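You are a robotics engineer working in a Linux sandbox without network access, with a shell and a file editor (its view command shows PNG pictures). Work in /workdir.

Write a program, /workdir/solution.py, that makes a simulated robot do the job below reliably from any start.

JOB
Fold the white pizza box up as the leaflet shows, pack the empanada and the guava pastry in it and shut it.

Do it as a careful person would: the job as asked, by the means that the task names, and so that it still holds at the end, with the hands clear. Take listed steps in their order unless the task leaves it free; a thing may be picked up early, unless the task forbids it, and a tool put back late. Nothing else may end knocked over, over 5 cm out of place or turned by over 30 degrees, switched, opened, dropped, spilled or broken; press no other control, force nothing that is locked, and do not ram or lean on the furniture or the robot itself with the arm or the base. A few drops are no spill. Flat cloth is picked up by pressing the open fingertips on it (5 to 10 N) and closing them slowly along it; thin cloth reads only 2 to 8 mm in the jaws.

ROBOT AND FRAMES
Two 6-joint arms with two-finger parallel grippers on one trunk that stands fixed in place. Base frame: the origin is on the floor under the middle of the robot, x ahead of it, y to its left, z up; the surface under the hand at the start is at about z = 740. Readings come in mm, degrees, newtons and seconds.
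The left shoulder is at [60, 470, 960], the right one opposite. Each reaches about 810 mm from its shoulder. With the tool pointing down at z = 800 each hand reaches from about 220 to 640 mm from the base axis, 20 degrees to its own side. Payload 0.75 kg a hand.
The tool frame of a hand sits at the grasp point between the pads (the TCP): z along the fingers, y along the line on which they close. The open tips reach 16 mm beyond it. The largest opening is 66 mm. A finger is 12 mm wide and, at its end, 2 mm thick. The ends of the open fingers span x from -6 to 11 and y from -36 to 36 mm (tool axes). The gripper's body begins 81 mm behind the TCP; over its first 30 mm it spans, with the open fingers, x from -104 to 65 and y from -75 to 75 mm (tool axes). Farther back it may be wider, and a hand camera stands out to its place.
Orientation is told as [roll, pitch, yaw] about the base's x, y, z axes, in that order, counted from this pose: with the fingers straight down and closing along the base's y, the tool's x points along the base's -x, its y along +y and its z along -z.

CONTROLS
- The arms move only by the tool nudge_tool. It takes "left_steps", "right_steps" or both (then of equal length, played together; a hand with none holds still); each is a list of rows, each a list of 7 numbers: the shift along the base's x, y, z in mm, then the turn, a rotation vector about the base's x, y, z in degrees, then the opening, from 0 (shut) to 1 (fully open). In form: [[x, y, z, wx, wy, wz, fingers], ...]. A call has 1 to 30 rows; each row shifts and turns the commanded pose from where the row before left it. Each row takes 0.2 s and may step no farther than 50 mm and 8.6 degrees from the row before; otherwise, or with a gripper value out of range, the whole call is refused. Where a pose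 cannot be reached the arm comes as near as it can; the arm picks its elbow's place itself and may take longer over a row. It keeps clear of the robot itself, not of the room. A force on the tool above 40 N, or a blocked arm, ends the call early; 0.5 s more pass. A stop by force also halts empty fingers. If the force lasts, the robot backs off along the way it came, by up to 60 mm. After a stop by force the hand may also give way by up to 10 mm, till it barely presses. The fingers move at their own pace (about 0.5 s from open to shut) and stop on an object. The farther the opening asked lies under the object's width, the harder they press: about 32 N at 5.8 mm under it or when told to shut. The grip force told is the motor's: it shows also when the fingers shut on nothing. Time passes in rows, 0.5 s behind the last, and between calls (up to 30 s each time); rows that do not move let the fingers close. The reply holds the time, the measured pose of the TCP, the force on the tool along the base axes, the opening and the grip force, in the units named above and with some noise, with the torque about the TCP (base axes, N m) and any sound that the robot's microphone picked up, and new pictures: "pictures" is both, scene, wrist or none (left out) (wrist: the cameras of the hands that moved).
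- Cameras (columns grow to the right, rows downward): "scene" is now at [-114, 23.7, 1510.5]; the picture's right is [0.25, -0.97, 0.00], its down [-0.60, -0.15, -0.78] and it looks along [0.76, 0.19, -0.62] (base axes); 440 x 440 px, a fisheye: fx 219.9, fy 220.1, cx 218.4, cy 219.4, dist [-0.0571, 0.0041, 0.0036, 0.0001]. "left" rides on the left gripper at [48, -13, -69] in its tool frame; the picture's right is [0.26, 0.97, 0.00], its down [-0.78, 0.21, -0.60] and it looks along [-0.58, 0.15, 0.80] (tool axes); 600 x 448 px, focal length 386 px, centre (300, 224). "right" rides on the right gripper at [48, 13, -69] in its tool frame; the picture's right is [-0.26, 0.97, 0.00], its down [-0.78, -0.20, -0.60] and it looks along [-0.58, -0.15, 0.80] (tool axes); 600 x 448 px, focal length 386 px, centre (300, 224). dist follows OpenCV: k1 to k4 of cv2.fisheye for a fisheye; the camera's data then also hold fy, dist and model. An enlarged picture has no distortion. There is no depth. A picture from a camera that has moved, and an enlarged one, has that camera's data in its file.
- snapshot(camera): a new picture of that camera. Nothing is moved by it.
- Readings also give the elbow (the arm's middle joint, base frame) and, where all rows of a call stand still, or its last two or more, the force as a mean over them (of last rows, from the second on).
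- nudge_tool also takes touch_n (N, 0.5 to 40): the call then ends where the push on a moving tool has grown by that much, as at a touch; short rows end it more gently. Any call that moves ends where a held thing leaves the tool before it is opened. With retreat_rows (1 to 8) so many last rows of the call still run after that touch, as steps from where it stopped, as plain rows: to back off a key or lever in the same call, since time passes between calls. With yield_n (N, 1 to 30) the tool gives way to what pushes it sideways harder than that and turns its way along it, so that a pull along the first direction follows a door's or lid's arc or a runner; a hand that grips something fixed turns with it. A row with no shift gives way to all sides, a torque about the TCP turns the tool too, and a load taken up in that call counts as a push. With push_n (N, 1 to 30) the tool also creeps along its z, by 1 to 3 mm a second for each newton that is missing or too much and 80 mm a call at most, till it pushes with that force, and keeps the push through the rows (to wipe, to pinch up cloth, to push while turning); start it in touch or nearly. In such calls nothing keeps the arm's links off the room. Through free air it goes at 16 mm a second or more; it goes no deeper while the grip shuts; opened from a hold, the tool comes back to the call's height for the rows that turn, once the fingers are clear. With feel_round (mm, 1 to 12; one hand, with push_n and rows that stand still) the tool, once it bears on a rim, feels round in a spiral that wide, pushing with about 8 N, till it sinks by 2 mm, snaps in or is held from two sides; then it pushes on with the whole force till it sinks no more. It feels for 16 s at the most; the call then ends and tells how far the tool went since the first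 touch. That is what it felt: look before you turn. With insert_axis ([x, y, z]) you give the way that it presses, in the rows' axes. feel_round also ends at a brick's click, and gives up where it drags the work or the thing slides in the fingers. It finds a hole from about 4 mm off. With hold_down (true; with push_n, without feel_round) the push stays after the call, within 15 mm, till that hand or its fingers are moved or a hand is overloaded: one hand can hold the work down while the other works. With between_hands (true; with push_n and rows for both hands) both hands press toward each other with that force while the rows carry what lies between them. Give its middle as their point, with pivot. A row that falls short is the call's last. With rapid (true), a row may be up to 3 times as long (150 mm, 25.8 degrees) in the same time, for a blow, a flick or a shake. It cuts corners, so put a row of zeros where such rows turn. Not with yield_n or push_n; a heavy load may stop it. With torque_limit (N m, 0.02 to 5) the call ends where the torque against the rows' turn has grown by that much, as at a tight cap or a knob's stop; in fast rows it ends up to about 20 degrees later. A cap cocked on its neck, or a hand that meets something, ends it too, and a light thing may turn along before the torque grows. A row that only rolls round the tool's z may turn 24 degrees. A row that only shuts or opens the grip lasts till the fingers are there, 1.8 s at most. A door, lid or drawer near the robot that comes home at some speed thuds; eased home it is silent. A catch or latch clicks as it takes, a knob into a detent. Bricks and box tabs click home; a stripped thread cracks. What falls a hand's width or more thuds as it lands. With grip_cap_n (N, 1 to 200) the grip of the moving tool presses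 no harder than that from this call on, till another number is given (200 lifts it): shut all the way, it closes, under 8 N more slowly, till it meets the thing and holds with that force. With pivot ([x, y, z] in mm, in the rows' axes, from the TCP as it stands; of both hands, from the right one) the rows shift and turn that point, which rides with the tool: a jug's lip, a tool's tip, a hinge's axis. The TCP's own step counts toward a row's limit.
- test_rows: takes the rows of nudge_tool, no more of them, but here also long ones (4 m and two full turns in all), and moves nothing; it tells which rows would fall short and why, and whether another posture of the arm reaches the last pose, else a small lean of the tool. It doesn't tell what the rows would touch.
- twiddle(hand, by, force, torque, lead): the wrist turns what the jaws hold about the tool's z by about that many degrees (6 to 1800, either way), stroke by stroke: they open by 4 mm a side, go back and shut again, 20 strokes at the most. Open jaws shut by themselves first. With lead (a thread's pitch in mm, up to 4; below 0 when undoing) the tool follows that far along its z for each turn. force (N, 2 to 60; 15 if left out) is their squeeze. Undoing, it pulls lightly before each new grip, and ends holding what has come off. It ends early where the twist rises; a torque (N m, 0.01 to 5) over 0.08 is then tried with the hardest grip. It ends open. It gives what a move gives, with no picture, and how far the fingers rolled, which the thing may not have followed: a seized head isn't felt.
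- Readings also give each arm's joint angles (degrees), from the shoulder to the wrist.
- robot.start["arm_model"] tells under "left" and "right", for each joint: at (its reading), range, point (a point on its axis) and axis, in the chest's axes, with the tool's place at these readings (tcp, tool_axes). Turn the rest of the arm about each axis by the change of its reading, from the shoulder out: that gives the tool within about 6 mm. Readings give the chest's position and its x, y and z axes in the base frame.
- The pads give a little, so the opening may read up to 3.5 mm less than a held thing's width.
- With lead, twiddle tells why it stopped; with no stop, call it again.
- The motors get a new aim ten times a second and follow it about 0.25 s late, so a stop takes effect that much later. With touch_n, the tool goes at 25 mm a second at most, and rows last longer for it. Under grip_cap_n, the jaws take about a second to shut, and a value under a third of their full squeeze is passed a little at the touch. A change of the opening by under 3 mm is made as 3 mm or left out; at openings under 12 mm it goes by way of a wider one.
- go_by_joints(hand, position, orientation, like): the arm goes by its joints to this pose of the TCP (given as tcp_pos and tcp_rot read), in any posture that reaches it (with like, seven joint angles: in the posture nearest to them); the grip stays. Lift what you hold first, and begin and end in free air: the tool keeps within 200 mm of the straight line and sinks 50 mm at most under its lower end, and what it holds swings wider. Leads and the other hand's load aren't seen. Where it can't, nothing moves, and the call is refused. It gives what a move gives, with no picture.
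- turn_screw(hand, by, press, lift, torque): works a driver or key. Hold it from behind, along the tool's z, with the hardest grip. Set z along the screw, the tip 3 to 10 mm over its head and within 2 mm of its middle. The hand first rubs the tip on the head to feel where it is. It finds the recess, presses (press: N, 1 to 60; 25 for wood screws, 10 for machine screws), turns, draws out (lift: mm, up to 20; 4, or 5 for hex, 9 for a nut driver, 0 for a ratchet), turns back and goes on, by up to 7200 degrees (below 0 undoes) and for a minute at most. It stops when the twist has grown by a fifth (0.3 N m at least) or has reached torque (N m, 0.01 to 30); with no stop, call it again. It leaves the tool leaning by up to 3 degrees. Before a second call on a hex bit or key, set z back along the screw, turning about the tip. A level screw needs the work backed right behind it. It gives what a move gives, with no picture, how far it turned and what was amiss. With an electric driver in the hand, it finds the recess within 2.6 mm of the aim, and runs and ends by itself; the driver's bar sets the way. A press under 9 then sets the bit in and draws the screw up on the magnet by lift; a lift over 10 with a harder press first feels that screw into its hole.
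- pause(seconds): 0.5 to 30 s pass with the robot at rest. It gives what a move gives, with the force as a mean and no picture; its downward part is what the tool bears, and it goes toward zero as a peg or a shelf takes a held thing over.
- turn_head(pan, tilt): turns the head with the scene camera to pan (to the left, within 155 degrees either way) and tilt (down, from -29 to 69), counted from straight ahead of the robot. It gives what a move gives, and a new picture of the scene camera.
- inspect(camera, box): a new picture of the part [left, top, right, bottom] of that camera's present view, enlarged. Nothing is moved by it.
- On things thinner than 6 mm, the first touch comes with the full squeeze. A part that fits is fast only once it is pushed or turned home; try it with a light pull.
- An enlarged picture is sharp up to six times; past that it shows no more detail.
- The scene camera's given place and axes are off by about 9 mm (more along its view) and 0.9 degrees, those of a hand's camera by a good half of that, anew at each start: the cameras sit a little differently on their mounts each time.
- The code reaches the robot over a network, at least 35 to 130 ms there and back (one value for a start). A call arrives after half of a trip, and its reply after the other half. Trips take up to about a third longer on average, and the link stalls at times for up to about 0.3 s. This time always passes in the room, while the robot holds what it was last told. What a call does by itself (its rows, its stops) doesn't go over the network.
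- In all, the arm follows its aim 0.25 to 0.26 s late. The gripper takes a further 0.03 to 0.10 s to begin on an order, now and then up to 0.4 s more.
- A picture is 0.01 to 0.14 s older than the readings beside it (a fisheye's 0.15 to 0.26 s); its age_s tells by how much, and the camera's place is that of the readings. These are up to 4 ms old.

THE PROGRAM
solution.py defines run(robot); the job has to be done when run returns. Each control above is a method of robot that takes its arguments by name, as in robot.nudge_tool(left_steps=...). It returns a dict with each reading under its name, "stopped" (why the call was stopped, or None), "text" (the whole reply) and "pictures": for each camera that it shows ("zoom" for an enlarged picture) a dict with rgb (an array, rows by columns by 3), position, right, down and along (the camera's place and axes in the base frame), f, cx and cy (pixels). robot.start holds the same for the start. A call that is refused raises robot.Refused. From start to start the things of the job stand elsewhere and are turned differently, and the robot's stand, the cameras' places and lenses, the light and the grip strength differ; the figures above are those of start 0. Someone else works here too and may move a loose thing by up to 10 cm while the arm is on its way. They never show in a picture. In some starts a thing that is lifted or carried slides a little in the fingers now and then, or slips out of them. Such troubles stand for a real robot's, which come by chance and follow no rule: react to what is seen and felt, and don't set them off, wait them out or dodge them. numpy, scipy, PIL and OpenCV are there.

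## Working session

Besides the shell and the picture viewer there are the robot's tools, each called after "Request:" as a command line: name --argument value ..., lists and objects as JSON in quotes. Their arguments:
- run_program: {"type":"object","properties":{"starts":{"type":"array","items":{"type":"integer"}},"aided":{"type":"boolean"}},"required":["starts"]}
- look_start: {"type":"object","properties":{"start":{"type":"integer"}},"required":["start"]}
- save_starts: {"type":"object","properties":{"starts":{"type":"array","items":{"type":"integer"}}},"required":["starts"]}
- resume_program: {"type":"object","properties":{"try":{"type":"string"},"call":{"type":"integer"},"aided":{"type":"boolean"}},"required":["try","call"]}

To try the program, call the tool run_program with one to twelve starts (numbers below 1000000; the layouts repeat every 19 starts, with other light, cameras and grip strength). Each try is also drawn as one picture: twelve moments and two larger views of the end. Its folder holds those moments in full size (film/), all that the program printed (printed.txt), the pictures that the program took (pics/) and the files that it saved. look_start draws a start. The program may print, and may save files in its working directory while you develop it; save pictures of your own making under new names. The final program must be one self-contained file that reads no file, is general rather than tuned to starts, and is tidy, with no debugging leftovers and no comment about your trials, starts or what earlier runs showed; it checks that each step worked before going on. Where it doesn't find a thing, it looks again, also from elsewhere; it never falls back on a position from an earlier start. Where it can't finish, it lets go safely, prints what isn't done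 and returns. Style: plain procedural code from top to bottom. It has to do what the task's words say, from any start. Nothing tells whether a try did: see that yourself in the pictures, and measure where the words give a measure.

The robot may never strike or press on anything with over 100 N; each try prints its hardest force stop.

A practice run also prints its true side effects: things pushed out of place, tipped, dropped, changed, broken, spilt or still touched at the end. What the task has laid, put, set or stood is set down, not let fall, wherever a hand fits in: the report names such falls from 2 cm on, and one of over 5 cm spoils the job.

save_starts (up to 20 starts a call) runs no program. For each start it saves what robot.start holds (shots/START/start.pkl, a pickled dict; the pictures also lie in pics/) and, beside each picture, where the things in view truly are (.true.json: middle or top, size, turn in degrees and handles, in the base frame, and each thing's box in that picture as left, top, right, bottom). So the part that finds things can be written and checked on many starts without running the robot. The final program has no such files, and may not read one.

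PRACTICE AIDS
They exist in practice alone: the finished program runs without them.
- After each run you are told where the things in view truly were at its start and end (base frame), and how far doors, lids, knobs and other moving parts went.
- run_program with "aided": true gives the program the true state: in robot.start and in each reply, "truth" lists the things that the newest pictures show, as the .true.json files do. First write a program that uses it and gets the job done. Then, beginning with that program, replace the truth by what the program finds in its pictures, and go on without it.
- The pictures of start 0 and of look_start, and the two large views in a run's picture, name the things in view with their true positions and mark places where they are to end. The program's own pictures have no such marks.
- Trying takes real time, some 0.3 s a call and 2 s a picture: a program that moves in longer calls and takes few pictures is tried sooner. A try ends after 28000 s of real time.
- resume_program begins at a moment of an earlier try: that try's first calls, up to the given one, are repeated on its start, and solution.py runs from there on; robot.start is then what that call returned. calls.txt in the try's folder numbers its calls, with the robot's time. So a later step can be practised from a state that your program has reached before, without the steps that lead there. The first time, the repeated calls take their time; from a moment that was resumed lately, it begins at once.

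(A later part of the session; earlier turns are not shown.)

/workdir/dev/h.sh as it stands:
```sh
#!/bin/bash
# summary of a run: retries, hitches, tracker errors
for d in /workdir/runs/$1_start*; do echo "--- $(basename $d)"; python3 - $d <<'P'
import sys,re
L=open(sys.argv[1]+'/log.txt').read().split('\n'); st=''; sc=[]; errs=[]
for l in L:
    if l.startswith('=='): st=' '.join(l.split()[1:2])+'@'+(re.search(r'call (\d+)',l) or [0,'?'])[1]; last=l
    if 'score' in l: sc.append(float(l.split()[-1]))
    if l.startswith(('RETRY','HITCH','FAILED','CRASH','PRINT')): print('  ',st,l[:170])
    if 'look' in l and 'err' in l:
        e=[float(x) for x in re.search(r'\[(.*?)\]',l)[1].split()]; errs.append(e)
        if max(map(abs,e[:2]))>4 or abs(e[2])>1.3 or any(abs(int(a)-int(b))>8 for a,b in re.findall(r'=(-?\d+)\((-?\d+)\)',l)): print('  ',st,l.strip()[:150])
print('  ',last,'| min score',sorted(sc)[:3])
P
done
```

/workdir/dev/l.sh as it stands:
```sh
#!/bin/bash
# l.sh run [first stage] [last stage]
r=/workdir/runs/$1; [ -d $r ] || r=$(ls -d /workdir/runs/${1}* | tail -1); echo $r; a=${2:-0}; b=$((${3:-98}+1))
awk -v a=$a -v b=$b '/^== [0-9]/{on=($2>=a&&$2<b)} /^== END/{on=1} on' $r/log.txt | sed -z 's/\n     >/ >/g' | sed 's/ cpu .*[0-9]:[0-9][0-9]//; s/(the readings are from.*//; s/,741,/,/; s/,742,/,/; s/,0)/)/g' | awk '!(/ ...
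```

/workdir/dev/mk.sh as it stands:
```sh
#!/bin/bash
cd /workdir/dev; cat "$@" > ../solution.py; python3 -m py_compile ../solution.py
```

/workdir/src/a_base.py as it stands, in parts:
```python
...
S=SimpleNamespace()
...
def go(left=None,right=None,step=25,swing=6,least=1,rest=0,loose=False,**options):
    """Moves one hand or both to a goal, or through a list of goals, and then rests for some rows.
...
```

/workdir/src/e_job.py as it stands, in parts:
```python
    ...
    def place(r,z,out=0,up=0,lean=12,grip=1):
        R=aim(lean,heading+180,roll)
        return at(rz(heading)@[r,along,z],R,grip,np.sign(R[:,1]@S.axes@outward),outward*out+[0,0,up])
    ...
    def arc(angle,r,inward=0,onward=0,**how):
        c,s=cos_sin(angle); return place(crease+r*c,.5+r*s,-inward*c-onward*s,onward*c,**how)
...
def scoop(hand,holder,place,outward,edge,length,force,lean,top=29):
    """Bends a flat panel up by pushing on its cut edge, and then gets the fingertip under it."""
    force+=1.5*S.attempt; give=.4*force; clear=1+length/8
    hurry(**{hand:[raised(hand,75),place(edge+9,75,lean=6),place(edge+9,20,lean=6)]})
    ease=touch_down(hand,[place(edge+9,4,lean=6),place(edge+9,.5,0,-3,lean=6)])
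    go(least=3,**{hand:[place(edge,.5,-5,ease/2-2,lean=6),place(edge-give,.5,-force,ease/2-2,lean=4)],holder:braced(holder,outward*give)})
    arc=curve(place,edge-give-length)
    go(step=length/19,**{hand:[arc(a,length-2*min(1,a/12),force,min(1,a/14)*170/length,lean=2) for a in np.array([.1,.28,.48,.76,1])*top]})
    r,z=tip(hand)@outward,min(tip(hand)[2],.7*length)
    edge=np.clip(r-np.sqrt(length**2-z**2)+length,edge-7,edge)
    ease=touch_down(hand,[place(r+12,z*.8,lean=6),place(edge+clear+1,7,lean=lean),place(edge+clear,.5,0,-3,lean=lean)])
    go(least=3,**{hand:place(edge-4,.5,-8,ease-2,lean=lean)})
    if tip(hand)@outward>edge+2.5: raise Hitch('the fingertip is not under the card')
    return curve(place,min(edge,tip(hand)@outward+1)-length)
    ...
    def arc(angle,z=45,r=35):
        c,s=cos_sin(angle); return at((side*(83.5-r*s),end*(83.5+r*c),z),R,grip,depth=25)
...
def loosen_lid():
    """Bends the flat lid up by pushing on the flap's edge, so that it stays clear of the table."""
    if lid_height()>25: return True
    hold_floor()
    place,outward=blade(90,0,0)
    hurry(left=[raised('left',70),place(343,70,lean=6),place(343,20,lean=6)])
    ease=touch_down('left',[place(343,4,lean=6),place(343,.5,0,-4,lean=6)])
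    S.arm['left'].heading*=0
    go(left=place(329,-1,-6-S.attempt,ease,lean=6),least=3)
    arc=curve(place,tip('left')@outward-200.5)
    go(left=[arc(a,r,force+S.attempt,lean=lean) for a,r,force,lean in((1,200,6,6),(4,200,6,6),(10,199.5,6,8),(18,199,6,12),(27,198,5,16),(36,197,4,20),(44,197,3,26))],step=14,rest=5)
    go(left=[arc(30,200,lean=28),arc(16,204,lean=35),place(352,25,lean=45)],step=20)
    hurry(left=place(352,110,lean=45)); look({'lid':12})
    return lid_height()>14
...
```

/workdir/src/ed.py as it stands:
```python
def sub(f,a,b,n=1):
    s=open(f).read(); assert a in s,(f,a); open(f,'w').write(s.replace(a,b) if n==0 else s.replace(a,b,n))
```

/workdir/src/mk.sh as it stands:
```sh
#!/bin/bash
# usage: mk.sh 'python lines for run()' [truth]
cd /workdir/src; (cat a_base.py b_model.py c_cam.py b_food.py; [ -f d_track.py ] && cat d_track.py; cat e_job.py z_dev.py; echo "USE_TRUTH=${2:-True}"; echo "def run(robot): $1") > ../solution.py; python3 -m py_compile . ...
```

Request:
run_program --starts '[9,12,15,0,5,18]' --aided true

```text
start 9: the program ran to its end; ended at 632 s after 291 calls; force stops 0; side effects: none; picture: runs/084_start9/film.png
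truly, at the start (base frame, mm): white pizza box middle [366.0, 150.0, 741.0], turned -13.0 degrees; empanada middle [306.0, -184.0, 755.0], turned -84.0 degrees; white pizza box inside top [367.0, 152.0, 743.0], turned -13.0 degrees; guava pastry middle [406.0, -183.0, 755.0], turned -94.0 degrees; small baking sheet middle [356.0, -184.0, 744.0], turned -90.0 degrees; white pizza box inner wall middle [330.0, -11.0, 741.0], turned to 0.0 degrees (shut 90.0, open 0.0); white pizza box wall top middle [336.0, 16.0, 741.0], turned to -0.0 degrees (shut 90.0, open 0.0); white pizza box front wall middle [342.0, 42.0, 741.0], turned to -0.0 degrees (shut 90.0, open 0.0); white pizza box right front ear middle [444.0, 17.0, 741.0], turned to -0.0 degrees (shut 90.0, open 0.0); white pizza box left side middle [263.0, 174.0, 741.0], turned to 0.0 degrees (shut 90.0, open 0.0); white pizza box left front ear middle [239.0, 64.0, 741.0], turned to -0.0 degrees (shut 90.0, open 0.0); white pizza box back wall middle [391.0, 258.0, 741.0], turned to -0.0 degrees (shut 90.0, open 0.0); white pizza box right side middle [469.0, 127.0, 741.0], turned to 0.0 degrees (shut 90.0, open 0.0); white pizza box left back ear middle [288.0, 281.0, 741.0], turned to 0.0 degrees (shut 90.0, open 0.0); white pizza box right back ear middle [494.0, 235.0, 741.0], turned to 0.0 degrees (shut 90.0, open 0.0); white pizza box lid middle [414.0, 361.0, 741.0], turned to 0.0 degrees (shut 90.0, open 0.0)
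truly, at the end (base frame, mm): white pizza box middle [342.0, 63.0, 741.0], turned 3.0 degrees; white pizza box inside top [342.0, 65.0, 743.0], turned 3.0 degrees; guava pastry middle [372.0, 67.0, 754.0], turned -88.0 degrees; small baking sheet middle [356.0, -184.0, 744.0], turned -90.0 degrees; white pizza box back wall middle [337.0, 151.0, 766.0], turned to 87.8 degrees (shut 90.0, open 0.0); white pizza box right back ear middle [392.0, 148.0, 766.0], turned to 92.7 degrees (shut 90.0, open 0.0); white pizza box left back ear middle [282.0, 144.0, 766.0], turned to 89.4 degrees (shut 90.0, open 0.0); white pizza box lid middle [341.0, 70.0, 789.0], turned to 92.2 degrees (shut 90.0, open 0.0); white pizza box right lid wing middle [419.0, 71.0, 771.0], turned to 88.3 degrees (shut 90.0, open 0.0); white pizza box right side middle [423.0, 68.0, 766.0], turned to 89.6 degrees (shut 90.0, open 0.0); white pizza box left lid wing middle [264.0, 63.0, 771.0], turned to 87.8 degrees (shut 90.0, open 0.0); white pizza box wall top middle [346.0, -20.0, 790.0], turned to 80.6 degrees (shut 90.0, open 0.0); white pizza box left side middle [260.0, 59.0, 766.0], turned to 89.6 degrees (shut 90.0, open 0.0); sauce lid middle [430.0, 702.0, 754.0], turned -90.0 degrees; white pizza box front wall middle [346.0, -23.0, 766.0], turned to 89.5 degrees (shut 90.0, open 0.0); white pizza box left front ear middle [294.0, -23.0, 766.0], turned to 89.6 degrees (shut 90.0, open 0.0)
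truly, parts that move: white pizza box inner wall turns from 90 (shut) to 0 (open) degrees: 0 at the start, -0.9 to 111 on the way, 98.4 at the end; white pizza box wall top turns from 90 (shut) to 0 (open) degrees: -0 at the start, -0 to 97.7 on the way, 80.6 at the end; white pizza box front wall turns from 90 (shut) to 0 (open) degrees: -0 at the start, -0.8 to 90.5 on the way, 89.5 at the end; white pizza box right front ear turns from 90 (shut) to 0 (open) degrees: -0 at the start, -14.2 to 144.3 on the way, 89.8 at the end; white pizza box left side turns from 90 (shut) to 0 (open) degrees: 0 at the start, 0 to 147 on the way, 89.6 at the end; white pizza box left front ear turns from 90 (shut) to 0 (open) degrees: -0 at the start, -28.8 to 138.6 on the way, 89.6 at the end; white pizza box back wall turns from 90 (shut) to 0 (open) degrees: -0 at the start, -0.3 to 90.7 on the way, 87.8 at the end; white pizza box right side turns from 90 (shut) to 0 (open) degrees: 0 at the start, 0 to 141.3 on the way, 89.6 at the end

start 12: the program ran to its end; ended at 491 s after 241 calls; force stops 1, the hardest at 40 N; side effects: takeout is still touched; picture: runs/084_start12/film.png
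truly, at the start (base frame, mm): white pizza box middle [401.0, 3.0, 741.0], turned -3.0 degrees; empanada middle [391.0, -322.0, 755.0], turned -77.0 degrees; white pizza box inside top [401.0, 4.0, 743.0], turned -3.0 degrees; guava pastry middle [490.0, -311.0, 755.0], turned -87.0 degrees; white pizza box left side middle [295.0, 9.0, 741.0], turned to 0.0 degrees (shut 90.0, open 0.0); white pizza box left front ear middle [289.0, -104.0, 741.0], turned to -0.0 degrees (shut 90.0, open 0.0); white pizza box left back ear middle [302.0, 119.0, 741.0], turned to 0.0 degrees (shut 90.0, open 0.0); white pizza box front wall middle [394.0, -108.0, 741.0], turned to -0.0 degrees (shut 90.0, open 0.0); small baking sheet middle [441.0, -317.0, 744.0], turned -83.0 degrees; white pizza box wall top middle [393.0, -135.0, 741.0], turned to -0.0 degrees (shut 90.0, open 0.0); white pizza box back wall middle [407.0, 113.0, 741.0], turned to -0.0 degrees (shut 90.0, open 0.0); white pizza box inner wall middle [391.0, -162.0, 741.0], turned to 0.0 degrees (shut 90.0, open 0.0); white pizza box right side middle [506.0, -4.0, 741.0], turned to 0.0 degrees (shut 90.0, open 0.0); white pizza box right front ear middle [500.0, -116.0, 741.0], turned to -0.0 degrees (shut 90.0, open 0.0); white pizza box left lid wing middle [318.0, 227.0, 741.0], turned to 0.0 degrees (shut 90.0, open 0.0); white pizza box right back ear middle [513.0, 106.0, 741.0], turned to 0.0 degrees (shut 90.0, open 0.0)
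truly, at the end (base frame, mm): white pizza box middle [333.0, 81.0, 741.0], turned 2.0 degrees; empanada middle [391.0, -322.0, 755.0], turned -77.0 degrees; white pizza box inside top [333.0, 82.0, 743.0], turned 2.0 degrees; guava pastry middle [490.0, -311.0, 755.0], turned -87.0 degrees; white pizza box inner wall middle [336.0, 1.0, 767.0], turned to 99.2 degrees (shut 90.0, open 0.0); white pizza box front wall middle [336.0, -6.0, 766.0], turned to 89.5 degrees (shut 90.0, open 0.0); white pizza box wall top middle [336.0, -3.0, 790.0], turned to 79.8 degrees (shut 90.0, open 0.0); white pizza box left front ear middle [283.0, -5.0, 766.0], turned to 89.6 degrees (shut 90.0, open 0.0); white pizza box right front ear middle [388.0, -1.0, 766.0], turned to 89.6 degrees (shut 90.0, open 0.0); white pizza box left side middle [251.0, 78.0, 766.0], turned to 89.3 degrees (shut 90.0, open 0.0); white pizza box right side middle [415.0, 83.0, 766.0], turned to 88.9 degrees (shut 90.0, open 0.0); white pizza box right back ear middle [385.0, 164.0, 766.0], turned to 92.5 degrees (shut 90.0, open 0.0); white pizza box left back ear middle [275.0, 163.0, 766.0], turned to 87.5 degrees (shut 90.0, open 0.0); white pizza box back wall middle [329.0, 191.0, 742.0], turned to 0.3 degrees (shut 90.0, open 0.0); white pizza box lid flap middle [322.0, 398.0, 742.0], turned to 0.2 degrees (shut 90.0, open 0.0); white pizza box lid middle [325.0, 297.0, 742.0], turned to -0.4 degrees (shut 90.0, open 0.0)
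truly, parts that move: white pizza box left side turns from 90 (shut) to 0 (open) degrees: 0 at the start, 0 to 146.7 on the way, 89.3 at the end; white pizza box left front ear turns from 90 (shut) to 0 (open) degrees: -0 at the start, -27.9 to 143.1 on the way, 89.6 at the end; white pizza box left back ear turns from 90 (shut) to 0 (open) degrees: 0 at the start, -27.9 to 148.1 on the way, 87.5 at the end; white pizza box front wall turns from 90 (shut) to 0 (open) degrees: -0 at the start, -1.4 to 90.5 on the way, 89.5 at the end; white pizza box wall top turns from 90 (shut) to 0 (open) degrees: -0 at the start, -0 to 98.4 on the way, 79.8 at the end; white pizza box back wall turns from 90 (shut) to 0 (open) degrees: -0 at the start, -0.3 to 0.4 on the way, 0.3 at the end; white pizza box inner wall turns from 90 (shut) to 0 (open) degrees: 0 at the start, -0.7 to 111.1 on the way, 99.2 at the end; white pizza box right side turns from 90 (shut) to 0 (open) degrees: 0 at the start, 0 to 142.1 on the way, 88.9 at the end

start 15: the program ran to its end; ended at 694 s after 317 calls; force stops 1, the hardest at 40 N; side effects: none; picture: runs/084_start15/film.png
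truly, at the start (base frame, mm): white pizza box middle [330.0, 35.0, 741.0], turned 24.0 degrees; empanada middle [485.0, -207.0, 755.0], turned -171.0 degrees; white pizza box inside top [330.0, 37.0, 743.0], turned 24.0 degrees; guava pastry middle [491.0, -307.0, 755.0], turned 179.0 degrees; white pizza box back wall middle [286.0, 137.0, 741.0], turned to -0.0 degrees (shut 90.0, open 0.0); white pizza box left side middle [233.0, -7.0, 741.0], turned to 0.0 degrees (shut 90.0, open 0.0); white pizza box right side middle [427.0, 78.0, 741.0], turned to -0.0 degrees (shut 90.0, open 0.0); white pizza box right back ear middle [383.0, 179.0, 741.0], turned to 0.0 degrees (shut 90.0, open 0.0); white pizza box inner wall middle [396.0, -116.0, 741.0], turned to -0.0 degrees (shut 90.0, open 0.0); white pizza box front wall middle [375.0, -66.0, 741.0], turned to -0.0 degrees (shut 90.0, open 0.0); white pizza box left front ear middle [278.0, -110.0, 741.0], turned to -0.0 degrees (shut 90.0, open 0.0); small baking sheet middle [488.0, -257.0, 744.0], turned -177.0 degrees; white pizza box lid middle [244.0, 234.0, 741.0], turned to -0.0 degrees (shut 90.0, open 0.0); white pizza box wall top middle [385.0, -91.0, 741.0], turned to -0.0 degrees (shut 90.0, open 0.0); white pizza box right front ear middle [472.0, -26.0, 741.0], turned to -0.0 degrees (shut 90.0, open 0.0); white pizza box right lid wing middle [330.0, 275.0, 741.0], turned to 0.0 degrees (shut 90.0, open 0.0)
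truly, at the end (base frame, mm): white pizza box middle [321.0, 75.0, 741.0], turned 5.0 degrees; empanada middle [288.0, 68.0, 754.0], turned -86.0 degrees; white pizza box inside top [320.0, 77.0, 743.0], turned 5.0 degrees; guava pastry middle [352.0, 73.0, 754.0], turned -85.0 degrees; small baking sheet middle [488.0, -256.0, 744.0], turned -176.0 degrees; white pizza box right back ear middle [367.0, 164.0, 766.0], turned to 89.4 degrees (shut 90.0, open 0.0); white pizza box back wall middle [313.0, 163.0, 766.0], turned to 87.3 degrees (shut 90.0, open 0.0); white pizza box left back ear middle [258.0, 154.0, 766.0], turned to 89.4 degrees (shut 90.0, open 0.0); white pizza box lid middle [320.0, 83.0, 789.0], turned to 92.7 degrees (shut 90.0, open 0.0); white pizza box right lid wing middle [398.0, 87.0, 771.0], turned to 88.1 degrees (shut 90.0, open 0.0); white pizza box right side middle [402.0, 83.0, 766.0], turned to 89.6 degrees (shut 90.0, open 0.0); sauce lid middle [480.0, 652.0, 754.0], turned -90.0 degrees; white pizza box left lid wing middle [243.0, 72.0, 771.0], turned to 88.0 degrees (shut 90.0, open 0.0); white pizza box left side middle [239.0, 68.0, 766.0], turned to 89.6 degrees (shut 90.0, open 0.0); white pizza box wall top middle [328.0, -8.0, 790.0], turned to 80.8 degrees (shut 90.0, open 0.0); carrier lid middle [305.0, 710.0, 748.0], turned -90.0 degrees
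truly, parts that move: white pizza box back wall turns from 90 (shut) to 0 (open) degrees: -0 at the start, -0.1 to 90.7 on the way, 87.3 at the end; white pizza box left side turns from 90 (shut) to 0 (open) degrees: 0 at the start, 0 to 147.3 on the way, 89.6 at the end; white pizza box right side turns from 90 (shut) to 0 (open) degrees: -0 at the start, -0 to 141.8 on the way, 89.6 at the end; white pizza box right back ear turns from 90 (shut) to 0 (open) degrees: 0 at the start, -15.7 to 154.1 on the way, 89.4 at the end; white pizza box inner wall turns from 90 (shut) to 0 (open) degrees: -0 at the start, -1.7 to 110.7 on the way, 98.2 at the end; white pizza box front wall turns from 90 (shut) to 0 (open) degrees: -0 at the start, -2.4 to 90.5 on the way, 89.5 at the end; white pizza box left front ear turns from 90 (shut) to 0 (open) degrees: -0 at the start, -30.3 to 145.2 on the way, 89.7 at the end; white pizza box lid turns from 90 (shut) to 0 (open) degrees: -0 at the start, -0.3 to 94.1 on the way, 92.7 at the end

start 0: the program ran to its end; ended at 686 s after 323 calls; force stops 0; side effects: none; picture: runs/084_start0/film.png
truly, at the start (base frame, mm): white pizza box middle [483.0, 73.0, 741.0], turned -9.0 degrees; empanada middle [377.0, -240.0, 755.0], turned -78.0 degrees; white pizza box inside top [484.0, 75.0, 743.0], turned -9.0 degrees; guava pastry middle [477.0, -230.0, 755.0], turned -88.0 degrees; white pizza box left side middle [379.0, 90.0, 741.0], turned to 0.0 degrees (shut 90.0, open 0.0); white pizza box left back ear middle [397.0, 199.0, 741.0], turned to 0.0 degrees (shut 90.0, open 0.0); small baking sheet middle [427.0, -235.0, 744.0], turned -84.0 degrees; white pizza box left front ear middle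 [361.0, -21.0, 741.0], turned to -0.0 degrees (shut 90.0, open 0.0); white pizza box back wall middle [501.0, 183.0, 741.0], turned to -0.0 degrees (shut 90.0, open 0.0); white pizza box front wall middle [466.0, -36.0, 741.0], turned to -0.0 degrees (shut 90.0, open 0.0); white pizza box left lid wing middle [425.0, 305.0, 741.0], turned to 0.0 degrees (shut 90.0, open 0.0); white pizza box inner wall middle [457.0, -90.0, 741.0], turned to 0.0 degrees (shut 90.0, open 0.0); white pizza box wall top middle [461.0, -63.0, 741.0], turned to -0.0 degrees (shut 90.0, open 0.0); white pizza box lid middle [518.0, 287.0, 741.0], turned to 0.0 degrees (shut 90.0, open 0.0); white pizza box right side middle [588.0, 56.0, 741.0], turned to 0.0 degrees (shut 90.0, open 0.0); white pizza box right back ear middle [605.0, 165.0, 741.0], turned to 0.0 degrees (shut 90.0, open 0.0)
truly, at the end (base frame, mm): white pizza box middle [339.0, 70.0, 741.0], turned -2.0 degrees; white pizza box inside top [339.0, 71.0, 743.0], turned -2.0 degrees; guava pastry middle [371.0, 70.0, 754.0], turned -94.0 degrees; small baking sheet middle [427.0, -235.0, 744.0], turned -84.0 degrees; white pizza box back wall middle [342.0, 157.0, 766.0], turned to 89.0 degrees (shut 90.0, open 0.0); white pizza box left back ear middle [287.0, 155.0, 766.0], turned to 89.5 degrees (shut 90.0, open 0.0); white pizza box right back ear middle [397.0, 150.0, 766.0], turned to 91.6 degrees (shut 90.0, open 0.0); white pizza box lid middle [339.0, 76.0, 786.0], turned to 93.3 degrees (shut 90.0, open 0.0); white pizza box left lid wing middle [261.0, 76.0, 768.0], turned to 87.8 degrees (shut 90.0, open 0.0); sauce lid middle [480.0, 652.0, 754.0], turned -90.0 degrees; white pizza box right lid wing middle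 [417.0, 70.0, 767.0], turned to 88.3 degrees (shut 90.0, open 0.0); white pizza box left side middle [257.0, 73.0, 766.0], turned to 89.6 degrees (shut 90.0, open 0.0); white pizza box right side middle [421.0, 67.0, 766.0], turned to 89.6 degrees (shut 90.0, open 0.0); white pizza box wall top middle [336.0, -14.0, 790.0], turned to 81.1 degrees (shut 90.0, open 0.0); white pizza box front wall middle [336.0, -17.0, 766.0], turned to 89.5 degrees (shut 90.0, open 0.0); carrier lid middle [305.0, 710.0, 748.0], turned -90.0 degrees
truly, parts that move: white pizza box left side turns from 90 (shut) to 0 (open) degrees: 0 at the start, 0 to 146.1 on the way, 89.6 at the end; white pizza box left back ear turns from 90 (shut) to 0 (open) degrees: 0 at the start, -27.5 to 143.8 on the way, 89.5 at the end; white pizza box left front ear turns from 90 (shut) to 0 (open) degrees: -0 at the start, -27.6 to 141.6 on the way, 89.6 at the end; white pizza box back wall turns from 90 (shut) to 0 (open) degrees: -0 at the start, -0.9 to 90.5 on the way, 89 at the end; white pizza box front wall turns from 90 (shut) to 0 (open) degrees: -0 at the start, -1 to 90.5 on the way, 89.5 at the end; white pizza box left lid wing turns from 90 (shut) to 0 (open) degrees: 0 at the start, 0 to 146.5 on the way, 87.8 at the end; white pizza box inner wall turns from 90 (shut) to 0 (open) degrees: 0 at the start, -1.4 to 111 on the way, 97.9 at the end; white pizza box wall top turns from 90 (shut) to 0 (open) degrees: -0 at the start, -0.3 to 97.8 on the way, 81.1 at the end

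start 5: the program ran to its end; ended at 724 s after 323 calls; force stops 1, the hardest at 40 N; side effects: none; picture: runs/084_start5/film.png
truly, at the start (base frame, mm): white pizza box middle [305.0, 177.0, 741.0], turned 43.0 degrees; empanada middle [463.0, -180.0, 755.0], turned 101.0 degrees; white pizza box inside top [304.0, 178.0, 743.0], turned 43.0 degrees; guava pastry middle [364.0, -189.0, 755.0], turned 91.0 degrees; small baking sheet middle [413.0, -185.0, 744.0], turned 95.0 degrees; white pizza box left front ear middle [305.0, 23.0, 741.0], turned to -0.0 degrees (shut 90.0, open 0.0); white pizza box inner wall middle [418.0, 56.0, 741.0], turned to -0.0 degrees (shut 90.0, open 0.0); white pizza box wall top middle [400.0, 76.0, 741.0], turned to -0.0 degrees (shut 90.0, open 0.0); white pizza box front wall middle [381.0, 96.0, 741.0], turned to -0.0 degrees (shut 90.0, open 0.0); white pizza box left side middle [228.0, 105.0, 741.0], turned to 0.0 degrees (shut 90.0, open 0.0); white pizza box right front ear middle [459.0, 167.0, 741.0], turned to -0.0 degrees (shut 90.0, open 0.0); white pizza box right side middle [382.0, 249.0, 741.0], turned to -0.0 degrees (shut 90.0, open 0.0); white pizza box back wall middle [229.0, 258.0, 741.0], turned to -0.0 degrees (shut 90.0, open 0.0); white pizza box right back ear middle [307.0, 329.0, 741.0], turned to 0.0 degrees (shut 90.0, open 0.0); pizza box leaflet middle [686.0, 86.0, 873.0], turned -83.0 degrees; white pizza box lid middle [157.0, 335.0, 741.0], turned to -0.0 degrees (shut 90.0, open 0.0)
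truly, at the end (base frame, mm): white pizza box middle [338.0, 109.0, 741.0], turned -1.0 degrees; empanada middle [368.0, 98.0, 754.0], turned 90.0 degrees; white pizza box inside top [338.0, 110.0, 743.0], turned -1.0 degrees; guava pastry middle [305.0, 104.0, 754.0], turned 90.0 degrees; white pizza box back wall middle [339.0, 196.0, 766.0], turned to 87.3 degrees (shut 90.0, open 0.0); white pizza box right back ear middle [393.0, 191.0, 766.0], turned to 89.4 degrees (shut 90.0, open 0.0); white pizza box left back ear middle [284.0, 193.0, 766.0], turned to 89.4 degrees (shut 90.0, open 0.0); small baking sheet middle [419.0, -182.0, 744.0], turned 95.0 degrees; white pizza box lid middle [338.0, 116.0, 790.0], turned to 92.4 degrees (shut 90.0, open 0.0); white pizza box right lid wing middle [415.0, 112.0, 771.0], turned to 88.3 degrees (shut 90.0, open 0.0); white pizza box left lid wing middle [260.0, 113.0, 771.0], turned to 87.9 degrees (shut 90.0, open 0.0); white pizza box right side middle [419.0, 108.0, 766.0], turned to 89.6 degrees (shut 90.0, open 0.0); white pizza box left side middle [256.0, 110.0, 766.0], turned to 89.6 degrees (shut 90.0, open 0.0); sauce lid middle [430.0, 702.0, 754.0], turned -90.0 degrees; white pizza box wall top middle [336.0, 25.0, 790.0], turned to 85.1 degrees (shut 90.0, open 0.0); white pizza box lid flap middle [337.0, 33.0, 771.0], turned to 87.2 degrees (shut 90.0, open 0.0)
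truly, parts that move: white pizza box left front ear turns from 90 (shut) to 0 (open) degrees: -0 at the start, -27.2 to 149.1 on the way, 89.6 at the end; white pizza box inner wall turns from 90 (shut) to 0 (open) degrees: -0 at the start, -0 to 110.4 on the way, 94 at the end; white pizza box wall top turns from 90 (shut) to 0 (open) degrees: -0 at the start, -0.1 to 98.6 on the way, 85.1 at the end; white pizza box front wall turns from 90 (shut) to 0 (open) degrees: -0 at the start, -1 to 90.8 on the way, 89.4 at the end; white pizza box left side turns from 90 (shut) to 0 (open) degrees: 0 at the start, 0 to 145.9 on the way, 89.6 at the end; white pizza box right front ear turns from 90 (shut) to 0 (open) degrees: -0 at the start, -20.1 to 137.5 on the way, 89.6 at the end; white pizza box right side turns from 90 (shut) to 0 (open) degrees: -0 at the start, -0 to 143.4 on the way, 89.6 at the end; white pizza box back wall turns from 90 (shut) to 0 (open) degrees: -0 at the start, -0.1 to 90.7 on the way, 87.3 at the end

start 18: the program ran to its end; ended at 635 s after 290 calls; force stops 0; side effects: none; picture: runs/084_start18/film.png
truly, at the start (base frame, mm): white pizza box middle [351.0, 103.0, 741.0], turned -34.0 degrees; empanada middle [499.0, -194.0, 755.0], turned -105.0 degrees; white pizza box inside top [352.0, 105.0, 743.0], turned -34.0 degrees; guava pastry middle [592.0, -230.0, 755.0], turned -115.0 degrees; white pizza box back wall middle [413.0, 195.0, 741.0], turned to -0.0 degrees (shut 90.0, open 0.0); white pizza box left back ear middle [324.0, 253.0, 741.0], turned to 0.0 degrees (shut 90.0, open 0.0); white pizza box right back ear middle [500.0, 137.0, 741.0], turned to 0.0 degrees (shut 90.0, open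 0.0); white pizza box left side middle [263.0, 162.0, 741.0], turned to 0.0 degrees (shut 90.0, open 0.0); white pizza box right side middle [439.0, 45.0, 741.0], turned to 0.0 degrees (shut 90.0, open 0.0); white pizza box lid middle [471.0, 283.0, 741.0], turned to 0.0 degrees (shut 90.0, open 0.0); white pizza box front wall middle [290.0, 11.0, 741.0], turned to -0.0 degrees (shut 90.0, open 0.0); white pizza box left lid wing middle [393.0, 339.0, 741.0], turned to 0.0 degrees (shut 90.0, open 0.0); white pizza box right lid wing middle [552.0, 233.0, 741.0], turned to 0.0 degrees (shut 90.0, open 0.0); white pizza box wall top middle [275.0, -12.0, 741.0], turned to -0.0 degrees (shut 90.0, open 0.0); white pizza box right front ear middle [377.0, -49.0, 741.0], turned to -0.0 degrees (shut 90.0, open 0.0); white pizza box inner wall middle [260.0, -34.0, 741.0], turned to 0.0 degrees (shut 90.0, open 0.0)
truly, at the end (base frame, mm): white pizza box middle [317.0, 74.0, 741.0], turned -1.0 degrees; empanada middle [284.0, 73.0, 754.0], turned -93.0 degrees; white pizza box inside top [317.0, 75.0, 743.0], turned -1.0 degrees; guava pastry middle [349.0, 75.0, 754.0], turned -91.0 degrees; white pizza box back wall middle [318.0, 161.0, 766.0], turned to 88.9 degrees (shut 90.0, open 0.0); white pizza box right back ear middle [373.0, 155.0, 766.0], turned to 92.9 degrees (shut 90.0, open 0.0); white pizza box left back ear middle [264.0, 157.0, 766.0], turned to 91.0 degrees (shut 90.0, open 0.0); small baking sheet middle [545.0, -212.0, 744.0], turned -111.0 degrees; white pizza box lid middle [317.0, 79.0, 786.0], turned to 93.4 degrees (shut 90.0, open 0.0); white pizza box right lid wing middle [395.0, 76.0, 768.0], turned to 87.8 degrees (shut 90.0,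 open 0.0); white pizza box right side middle [399.0, 73.0, 766.0], turned to 89.6 degrees (shut 90.0, open 0.0); white pizza box left lid wing middle [240.0, 78.0, 768.0], turned to 87.8 degrees (shut 90.0, open 0.0); white pizza box left side middle [236.0, 75.0, 766.0], turned to 89.6 degrees (shut 90.0, open 0.0); white pizza box wall top middle [316.0, -10.0, 790.0], turned to 83.1 degrees (shut 90.0, open 0.0); white pizza box front wall middle [316.0, -13.0, 766.0], turned to 89.4 degrees (shut 90.0, open 0.0); white pizza box right front ear middle [369.0, -11.0, 766.0], turned to 89.6 degrees (shut 90.0, open 0.0)
truly, parts that move: white pizza box back wall turns from 90 (shut) to 0 (open) degrees: -0 at the start, -0.8 to 90.7 on the way, 88.9 at the end; white pizza box left back ear turns from 90 (shut) to 0 (open) degrees: 0 at the start, -27.9 to 146.4 on the way, 91 at the end; white pizza box right back ear turns from 90 (shut) to 0 (open) degrees: 0 at the start, -18.2 to 155.8 on the way, 92.9 at the end; white pizza box left side turns from 90 (shut) to 0 (open) degrees: 0 at the start, 0 to 146.7 on the way, 89.6 at the end; white pizza box right side turns from 90 (shut) to 0 (open) degrees: 0 at the start, 0 to 142.7 on the way, 89.6 at the end; white pizza box lid turns from 90 (shut) to 0 (open) degrees: 0 at the start, -0.3 to 95.3 on the way, 93.4 at the end; white pizza box front wall turns from 90 (shut) to 0 (open) degrees: -0 at the start, -2.2 to 90.8 on the way, 89.4 at the end; white pizza box left lid wing turns from 90 (shut) to 0 (open) degrees: 0 at the start, -0.9 to 147.6 on the way, 87.8 at the end
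```

```bash
cd /workdir; dev/h.sh 084
```

```text
--- 084_start0
   7@108 HITCH raise the front wall scoop:11 the fingertip is not under the card
   7@108 RETRY raise the front wall
   16@245 HITCH pack the empanada pack:19 the empanada is not in the jaws
   16@245 RETRY pack the empanada
   16@245 HITCH pack the empanada pack:28 stopped in row 8 (right hand): the held thing left the tool; the commanded pose is now the measured one
   16@245 RETRY pack the empanada
   == END call 323 t 685.40 00:16:09 | min score [0.17, 0.18, 0.2]
--- 084_start12
   2@42 HITCH fold the near side wall scoop:7 stopped in row 9 (right hand): the force on the tool passed its limit at 40 N (the readings are from after the stop); the commanded 
   2@42 RETRY fold the near side wall
   11@218 RETRY loosen the lid
   11@218 RETRY loosen the lid
   11@218 FAILED loosen the lid
   == 11 loosen the lid call 218 t 451.10 cpu 23.29 00:06:41 | min score [0.21, 0.22, 0.22]
--- 084_start15
   7@102 HITCH raise the front wall scoop:11 stopped in row 3 (right hand): the force on the tool passed its limit at 40 N (the readings are from after the stop); the commanded po
   7@102 RETRY raise the front wall
   11@196 RETRY loosen the lid
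   14@232 HITCH fold the far wing fold_wing:12 stopped in row 6 (left hand): the arm was blocked; the commanded pose is now the measured one
   14@232 RETRY fold the far wing
   == END call 317 t 693.50 00:15:57 | min score [0.21, 0.21, 0.21]
--- 084_start18
   11@184 RETRY loosen the lid
   18@269 look shut_lid:29 err [1.1 8.  0.5] BW=98(88) LID=79(88) FLAP=102(90) RW=52(88)
   18@269 look shut_lid:34 err [1.2 4.9 0.2] BW=94(89) LID=88(93) RW=52(88)
   == END call 290 t 634.60 00:14:43 | min score [0.15, 0.19, 0.2]
--- 084_start5
   18@265 look shut_lid:29 err [-0.4  1.  -0.1] RBE=84(93) LBE=83(93) LW=93(88)
   18@265 HITCH shut the lid shut_lid:31 stopped in row 5 (left hand): the force on the tool passed its limit at 40 N (the readings are from after the stop); the commanded pose is 
   18@265 RETRY shut the lid
   18@265 look dev_run:10 err [ 1.4 -0.1 -0.3] BW=93(47) LID=84(34) LW=93(88)
   18@265 HITCH shut the lid shut_lid:18 the box is not to be seen
   18@265 RETRY shut the lid
   == END call 323 t 723.90 00:18:55 | min score [0.09, 0.14, 0.14]
--- 084_start9
   14@206 HITCH fold the far wing fold_wing:12 stopped in row 6 (left hand): the arm was blocked; the commanded pose is now the measured one
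   14@206 RETRY fold the far wing
   18@272 look shut_lid:29 err [ 0.6 -0.2  0.4] FLAP=85(98)
   18@272 look shut_lid:34 err [1.  1.1 0.4] LBE=84(89) LW=79(88)
   == END call 291 t 631.40 00:13:56 | min score [0.16, 0.17, 0.21]
```

```bash
cd /workdir; dev/l.sh 084_start12 11 11 | head -40; for s in 15 18 9 0 5; do dev/l.sh 084_start$s 11 11 | grep 'touch\|lid:8\|lid:10'; done
```

```text
/workdir/runs/084_start12
== 11 loosen the lid call 218 t 451.10
219 loosen_lid:5 l -0,346,18 e -0,3,-2 F 3,1,3 w66/0
220 touch_down:2 l -0,345,-0 e -0,2,-1 F -7,3,22 w66/0
221 loosen_lid:8 l 3,335,2 e 3,6,3 F -5,16,4 w66/0
222 loosen_lid:10 l -0,275,138 e -0,-1,0 F 0,-0,-6 w66/0
223 loosen_lid:11 l -1,353,24 e -1,1,-1 F -5,-3,4 w66/0
224 loosen_lid:12 l -1,353,108 e -1,1,-2 F -1,-1,-6 w66/0
   seen [333.6  80.1   2.2] FW=90 WT=90 LS=90 LBE=90 LFE=90 RS=90 RBE=93 RFE=90
   look loosen_lid:12 err [-0.   0.1 -0.4]
RETRY loosen the lid
   seen [333.7  80.2   2.2] FW=90 WT=90 LS=90 LBE=89 LFE=90 LW=5 RS=90 RBE=92 RFE=90
   look dev_run:10 err [-0.1  0.2 -0.4]
227 loosen_lid:5 l -1,344,20 e -1,1,-0 F 3,-1,4 w66/0
228 touch_down:2 l -1,344,-0 e -1,1,-1 F 2,3,23 w66/1
229 loosen_lid:8 l 2,335,2 e 2,6,3 F -9,20,3 w66/0
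230 loosen_lid:10 l -2,275,138 e -2,-1,1 F 0,-1,-6 w66/0 > IW=99
231 loosen_lid:11 l -3,352,24 e -3,-0,-1 F -6,-2,3 w66/0
232 loosen_lid:12 l -2,353,107 e -2,1,-3 F -2,1,-6 w66/0
   seen [333.9  79.6   2.2] FW=90 WT=90 LS=90 LBE=89 LFE=90 LW=5 RS=90 RBE=92 RFE=90
   look loosen_lid:12 err [-0.1 -0.2 -0.1]
RETRY loosen the lid
   seen [334.   80.    2.2] FW=90 WT=90 LS=90 LBE=89 LFE=90 LW=6 RS=90 RBE=92 RFE=90
   look dev_run:10 err [-0.   0.2 -0.1]
235 loosen_lid:5 l -1,344,18 e -1,1,-2 F 3,1,3 w66/0
236 touch_down:2 l -0,344,-0 e -0,1,-1 F -4,4,22 w66/0
237 loosen_lid:8 l 2,335,2 e 2,6,3 F -8,18,4 w66/0
238 loosen_lid:10 l -1,273,139 e -1,-3,1 F 1,-1,-6 w66/0
239 loosen_lid:11 l -3,353,25 e -3,1,-0 F -6,-2,4 w66/0
240 loosen_lid:12 l -4,353,106 e -4,1,-4 F -2,-1,-6 w66/0
   seen [334.1  79.6   2.2] FW=90 WT=90 LS=90 LBE=89 LFE=90 LW=6 RS=90 RBE=92 RFE=90
   look loosen_lid:12 err [ 0.1 -0.2 -0.1]
FAILED loosen the lid
198 touch_down:2 l -2,345,0 e -2,2,-0 F -5,4,26 w66/0
199 loosen_lid:8 l 2,336,1 e 2,7,2 F -9,19,-0 w66/0
200 loosen_lid:10 l 0,277,137 e 0,0,-0 F 0,1,-6 w66/0
206 touch_down:2 l -0,345,0 e -0,2,-0 F -4,3,21 w66/0
207 loosen_lid:8 l 1,335,1 e 1,6,2 F -9,19,0 w66/0
208 loosen_lid:10 l 1,281,139 e 1,4,1 F -4,7,-1 w66/0 > LID=42 FLAP=5
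186 touch_down:2 l -1,344,-0 e -1,1,-1 F -0,2,23 w66/0
187 loosen_lid:8 l 3,334,2 e 3,5,3 F -6,17,1 w66/0
188 loosen_lid:10 l -0,275,137 e -0,-1,-1 F 2,-1,-7 w66/0
194 touch_down:2 l 1,343,-0 e 1,0,-1 F -1,-0,19 w66/0
195 loosen_lid:8 l 3,335,2 e 3,6,3 F -4,17,-1 w66/0
196 loosen_lid:10 l 2,279,139 e 2,3,2 F 4,4,0 w66/0 > LID=42 FLAP=9
180 touch_down:2 l -1,344,1 e -1,1,0 F -5,2,27 w66/0
181 loosen_lid:8 l 2,335,2 e 2,6,3 F -7,18,5 w66/0
182 loosen_lid:10 l 2,280,139 e 2,3,2 F -2,4,0 w66/0 > LID=43 FLAP=5
198 touch_down:2 l -1,343,-2 e -1,0,-2 F -3,0,12 w66/0
199 loosen_lid:8 l -0,334,-2 e -0,5,-1 F -8,16,11 w66/1
200 loosen_lid:10 l -1,279,139 e -1,4,2 F -4,6,-1 w66/0 > LID=43 FLAP=5
190 touch_down:2 l -3,343,-1 e -3,0,-2 F -4,1,12 w66/0
191 loosen_lid:8 l -2,334,-1 e -2,5,0 F -7,14,4 w66/1
192 loosen_lid:10 l -1,279,138 e -1,4,1 F -4,8,1 w66/0 > LID=42 FLAP=6
```

```bash
cd /workdir; dev/l.sh 084_start12 2 2 | grep -A12 'pin:4' | head -14; for s in 0 15; do dev/l.sh 084_start$s 7 7 | grep 'scoop\|touch\|HITCH\|ridge:8'; done;  for s in 9 12 5 18; do dev/l.sh 084_start$s 7 7 | grep 'scoop:[57]\|scoop:1\|touch' | grep ' r '; done
```

```text
62 pin:4 r 7,-50,2 e 2,-2,-1 F -6,-8,27 w0/25
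   look look_again:2 err [-1.9 -1.1 -0.3] RBE=2(-3)
64 scoop:3 l -139,13,22 e -1,1,2 F 1,-2,2 w66/0
65 touch_down:2 l -139,13,1 e -1,1,0 F -4,4,6 w66/0
66 scoop:5 l -127,15,0 e -4,3,-0 F -23,7,7 w66/0
66 scoop:5 r 7,-51,2 e 2,-2,-1 F 7,-2,24 w0/26 > box=(413,147,-1)
67 scoop:7 l -118,19,14 e 0,0,0 F 3,-1,1 w66/0 > box=(420,146,-4)
HITCH fold the near side wall scoop:7 stopped in row 9 (right hand): the force on the tool passed its limit at 40 N 
72 let_go:6 r 10,-49,7 e -1,2,4 F 2,3,5 w12/0 > box=(420,144,-4)
73 let_go:7 r -0,-85,46 e -2,-0,-3 F 9,11,-6 w12/0 > box=(418,140,-4)
RETRY fold the near side wall
   seen [417.  137.9  -4.2] RS=83
   look dev_run:10 err [-2.2 -1.3  0.1]
--
113 scoop:3 r -1,-198,19 e -1,-3,-1 F -1,-3,3 w66/0
114 touch_down:2 r 1,-195,-3 e 1,-0,-4 F -2,-3,3 w66/0
115 scoop:5 l -1,45,2 e -2,-0,-1 F 1,6,19 w0/25
115 scoop:5 r -4,-186,-3 e -4,-4,-3 F -11,-24,5 w66/0 > WT=-0
116 scoop:7 r -5,-163,47 e -5,8,6 F 0,-0,-5 w66/0
117 touch_down:2 r 4,-191,1 e 4,2,0 F 3,3,3 w66/0
118 scoop:11 r 2,-182,-1 e 2,-7,-2 F -12,-29,17 w66/0
HITCH raise the front wall scoop:11 the fingertip is not under the card
132 scoop:3 r -1,-197,18 e -1,-2,-2 F -0,-0,3 w66/0
133 touch_down:2 r -1,-197,-4 e -1,-2,-4 F -8,-10,6 w66/0
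134 scoop:5 l -2,45,1 e -2,2,-2 F -6,9,20 w0/25
134 scoop:5 r -4,-186,-4 e -4,-5,-4 F -11,-29,6 w66/1
135 scoop:7 r -7,-159,50 e -7,12,9 F -1,-3,-5 w66/0 > WT=8 box=(349,154,0)
136 touch_down:2 r 0,-192,-1 e 0,1,-1 F -3,-4,7 w66/0
137 scoop:11 r -5,-171,1 e -5,4,0 F -6,-9,4 w66/0 > WT=10 IW=3
138 crease_ridge:8 l -2,45,1 e -1,2,-2 F -0,4,24 w0/25
138 crease_ridge:8 r 2,-136,21 e 2,-5,-5 F -6,-12,4 w66/0 > FW=21 WT=18 IW=6
107 scoop:3 r 0,-195,20 e 0,-0,0 F 0,1,4 w66/0
108 touch_down:2 r -1,-197,-2 e -1,-2,-2 F -1,-1,11 w66/1
109 scoop:5 l -1,48,2 e -1,1,-1 F -1,9,24 w0/24
109 scoop:5 r -2,-185,-1 e -2,-3,-1 F -10,-27,4 w66/2 > WT=0
110 scoop:7 r -5,-162,48 e -5,9,6 F -1,-1,-6 w66/0 > WT=2 IW=-2
111 touch_down:2 r 1,-191,-0 e 1,2,-1 F -2,-1,4 w66/0
112 scoop:11 r 4,-184,0 e 0,0,0 F 1,-0,2 w66/0 > box=(344,144,-1)
HITCH raise the front wall scoop:11 stopped in row 3 (right hand): the force on the tool passed its limit at 40 N 
126 scoop:3 r -0,-196,20 e -0,-1,0 F 2,2,3 w66/0
127 touch_down:2 r -1,-196,-1 e -1,-1,-2 F -4,-6,9 w66/0
128 scoop:5 l -1,44,2 e -1,2,-1 F 0,10,25 w0/23
128 scoop:5 r -3,-185,-2 e -3,-4,-2 F -11,-29,5 w66/1
129 scoop:7 r -2,-164,48 e -2,7,7 F -0,-7,-5 w66/1 > FW=9 WT=33 IW=15
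130 touch_down:2 r 0,-192,-0 e 0,1,-1 F -3,-3,8 w66/0 > FW=-0 WT=13 IW=2
131 scoop:11 r -5,-170,2 e -5,5,1 F -6,-7,4 w66/0
132 crease_ridge:8 l -1,43,2 e -1,1,-1 F -3,3,20 w0/23
132 crease_ridge:8 r 3,-137,21 e 3,-6,-5 F -5,-13,3 w66/1 > FW=20 WT=21 IW=5
114 touch_down:2 r -1,-196,-2 e -1,-1,-2 F -1,-2,10 w66/0
115 scoop:5 r -2,-185,-1 e -2,-3,-2 F -11,-25,5 w66/1
116 scoop:7 r -6,-161,47 e -6,10,6 F 1,0,-6 w66/0 > WT=6
117 touch_down:2 r 2,-191,-0 e 2,1,-1 F -2,-4,8 w66/0
118 scoop:11 r -4,-170,1 e -4,5,1 F -5,-7,4 w66/0 > FW=2 WT=10 IW=2
142 touch_down:2 r -1,-196,-1 e -1,-1,-2 F -0,-2,10 w66/0
143 scoop:5 r -3,-185,-1 e -3,-3,-2 F -11,-27,4 w66/2 > WT=0
144 scoop:7 r -2,-169,46 e -2,2,4 F -2,-8,-4 w66/1 > FW=11 WT=22 IW=15
145 touch_down:2 r 2,-192,-0 e 2,1,-1 F -3,-5,8 w66/0 > FW=0 WT=5 IW=-1
146 scoop:11 r -4,-172,2 e -4,4,1 F -6,-8,4 w66/1 > FW=3 WT=8 IW=2
126 touch_down:2 r 1,-196,0 e 1,-1,-0 F -7,-10,10 w66/0
127 scoop:5 r -1,-185,0 e -1,-3,-0 F -11,-25,5 w66/0
128 scoop:7 r 0,-169,47 e 0,3,6 F 0,-7,-4 w66/0 > FW=15 WT=17 IW=14
129 touch_down:2 r 2,-194,2 e 2,-0,1 F -8,-10,14 w66/0 > FW=0 WT=3 IW=0
130 scoop:11 r 1,-171,7 e 1,5,7 F -8,-12,4 w66/0 > FW=6 WT=7 IW=3
114 touch_down:2 r -0,-196,-2 e -0,-1,-2 F -5,-9,9 w66/1
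115 scoop:5 r -3,-186,-2 e -3,-4,-2 F -11,-28,7 w66/1 > WT=1
116 scoop:7 r -2,-168,45 e -2,3,3 F 0,-7,-5 w66/0 > FW=10 WT=25 IW=15
117 touch_down:2 r 2,-191,-0 e 2,2,-1 F -3,-4,9 w66/0 > FW=0 WT=8 IW=0
118 scoop:11 r -4,-171,3 e -4,4,2 F -5,-10,5 w66/0 > FW=3 WT=10 IW=2
```

```bash
cd /workdir/src; cat > /tmp/x.py <<'E'
from ed import sub
f='e_job.py'
sub(f,"go(left=place(329,-1,-6-S.attempt,ease,lean=6),least=3)","go(left=place(329,-1,-6-S.attempt,ease/2,lean=6),least=3)")
E
PYTHONPATH=.:$PYTHONPATH python3 /tmp/x.py; cp e_job.py /tmp/e_keep.py
cat > /tmp/x.py <<'E'
from ed import sub
f='e_job.py'
sub(f,"    go(step=length/19,**{hand:[arc(a,length-2*min(1,a/12),force,min(1,a/14)*170/length,lean=2) for a in np.array([.1,.28,.48,.76,1])*top]})","    for a in np.array([.05,.1,.19,.28,.38,.48,.62,.76,.88,1])*top: go(step=length/19,**{hand:arc(a,length-2*min(1,a/12),force,min(1,a/14)*170/length,lean=2)})")
E
PYTHONPATH=.:$PYTHONPATH python3 /tmp/x.py; ./mk.sh "dev_run(robot,None,7,1)" False; cp /tmp/e_keep.py e_job.py
```

```text
(no output)
```

Request:
resume_program --try "084_start0" --call 108 --aided true

```text
start 0: the program ran to its end; ended at 289 s after 27 calls; force stops 0; side effects: none; picture: runs/085_start0/film.png
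truly, at the start (base frame, mm): white pizza box middle [483.0, 73.0, 741.0], turned -9.0 degrees; empanada middle [377.0, -240.0, 755.0], turned -78.0 degrees; white pizza box inside top [484.0, 75.0, 743.0], turned -9.0 degrees; guava pastry middle [477.0, -230.0, 755.0], turned -88.0 degrees; white pizza box left side middle [379.0, 90.0, 741.0], turned to 0.0 degrees (shut 90.0, open 0.0); white pizza box left back ear middle [397.0, 199.0, 741.0], turned to 0.0 degrees (shut 90.0, open 0.0); small baking sheet middle [427.0, -235.0, 744.0], turned -84.0 degrees; white pizza box left front ear middle [361.0, -21.0, 741.0], turned to -0.0 degrees (shut 90.0, open 0.0); white pizza box back wall middle [501.0, 183.0, 741.0], turned to -0.0 degrees (shut 90.0, open 0.0); white pizza box front wall middle [466.0, -36.0, 741.0], turned to -0.0 degrees (shut 90.0, open 0.0); white pizza box left lid wing middle [425.0, 305.0, 741.0], turned to 0.0 degrees (shut 90.0, open 0.0); white pizza box inner wall middle [457.0, -90.0, 741.0], turned to 0.0 degrees (shut 90.0, open 0.0); white pizza box wall top middle [461.0, -63.0, 741.0], turned to -0.0 degrees (shut 90.0, open 0.0); white pizza box lid middle [518.0, 287.0, 741.0], turned to 0.0 degrees (shut 90.0, open 0.0); white pizza box right side middle [588.0, 56.0, 741.0], turned to 0.0 degrees (shut 90.0, open 0.0); white pizza box right back ear middle [605.0, 165.0, 741.0], turned to 0.0 degrees (shut 90.0, open 0.0)
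truly, at the end (base frame, mm): white pizza box middle [348.0, 154.0, 741.0], turned -1.0 degrees; empanada middle [377.0, -240.0, 755.0], turned -78.0 degrees; white pizza box inside top [348.0, 155.0, 743.0], turned -1.0 degrees; guava pastry middle [477.0, -230.0, 755.0], turned -88.0 degrees; small baking sheet middle [427.0, -235.0, 744.0], turned -84.0 degrees; white pizza box right back ear middle [412.0, 251.0, 768.0], turned to 55.4 degrees (shut 90.0, open 0.0); white pizza box left back ear middle [289.0, 253.0, 767.0], turned to 55.0 degrees (shut 90.0, open 0.0); white pizza box lid middle [351.0, 370.0, 741.0], turned to 0.0 degrees (shut 90.0, open 0.0); white pizza box back wall middle [350.0, 265.0, 741.0], turned to -0.0 degrees (shut 90.0, open 0.0); white pizza box right lid wing middle [447.0, 372.0, 742.0], turned to 0.3 degrees (shut 90.0, open 0.0); white pizza box left lid wing middle [256.0, 374.0, 742.0], turned to 0.4 degrees (shut 90.0, open 0.0); white pizza box lid flap middle [352.0, 471.0, 742.0], turned to 0.0 degrees (shut 90.0, open 0.0); white pizza box right side middle [432.0, 153.0, 766.0], turned to 83.3 degrees (shut 90.0, open 0.0); white pizza box left side middle [265.0, 155.0, 766.0], turned to 86.5 degrees (shut 90.0, open 0.0); white pizza box inner wall middle [346.0, -11.0, 742.0], turned to -0.6 degrees (shut 90.0, open 0.0); white pizza box front wall middle [347.0, 43.0, 742.0], turned to 0.2 degrees (shut 90.0, open 0.0)
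truly, parts that move: white pizza box left side turns from 90 (shut) to 0 (open) degrees: 0 at the start, 0 to 146.1 on the way, 86.5 at the end; white pizza box left back ear turns from 90 (shut) to 0 (open) degrees: 0 at the start, -27.5 to 106.8 on the way, 55 at the end; white pizza box left front ear turns from 90 (shut) to 0 (open) degrees: -0 at the start, -27.6 to 141.6 on the way, 83.2 at the end; white pizza box back wall turns from 90 (shut) to 0 (open) degrees: -0 at the start, -0.9 to 0.3 on the way, -0 at the end; white pizza box front wall turns from 90 (shut) to 0 (open) degrees: -0 at the start, -1 to 5.1 on the way, 0.2 at the end; white pizza box left lid wing turns from 90 (shut) to 0 (open) degrees: 0 at the start, 0 to 0.5 on the way, 0.4 at the end; white pizza box inner wall turns from 90 (shut) to 0 (open) degrees: 0 at the start, -0.9 to 14.4 on the way, -0.6 at the end; white pizza box wall top turns from 90 (shut) to 0 (open) degrees: -0 at the start, -0.3 to 15 on the way, 0.2 at the end
```

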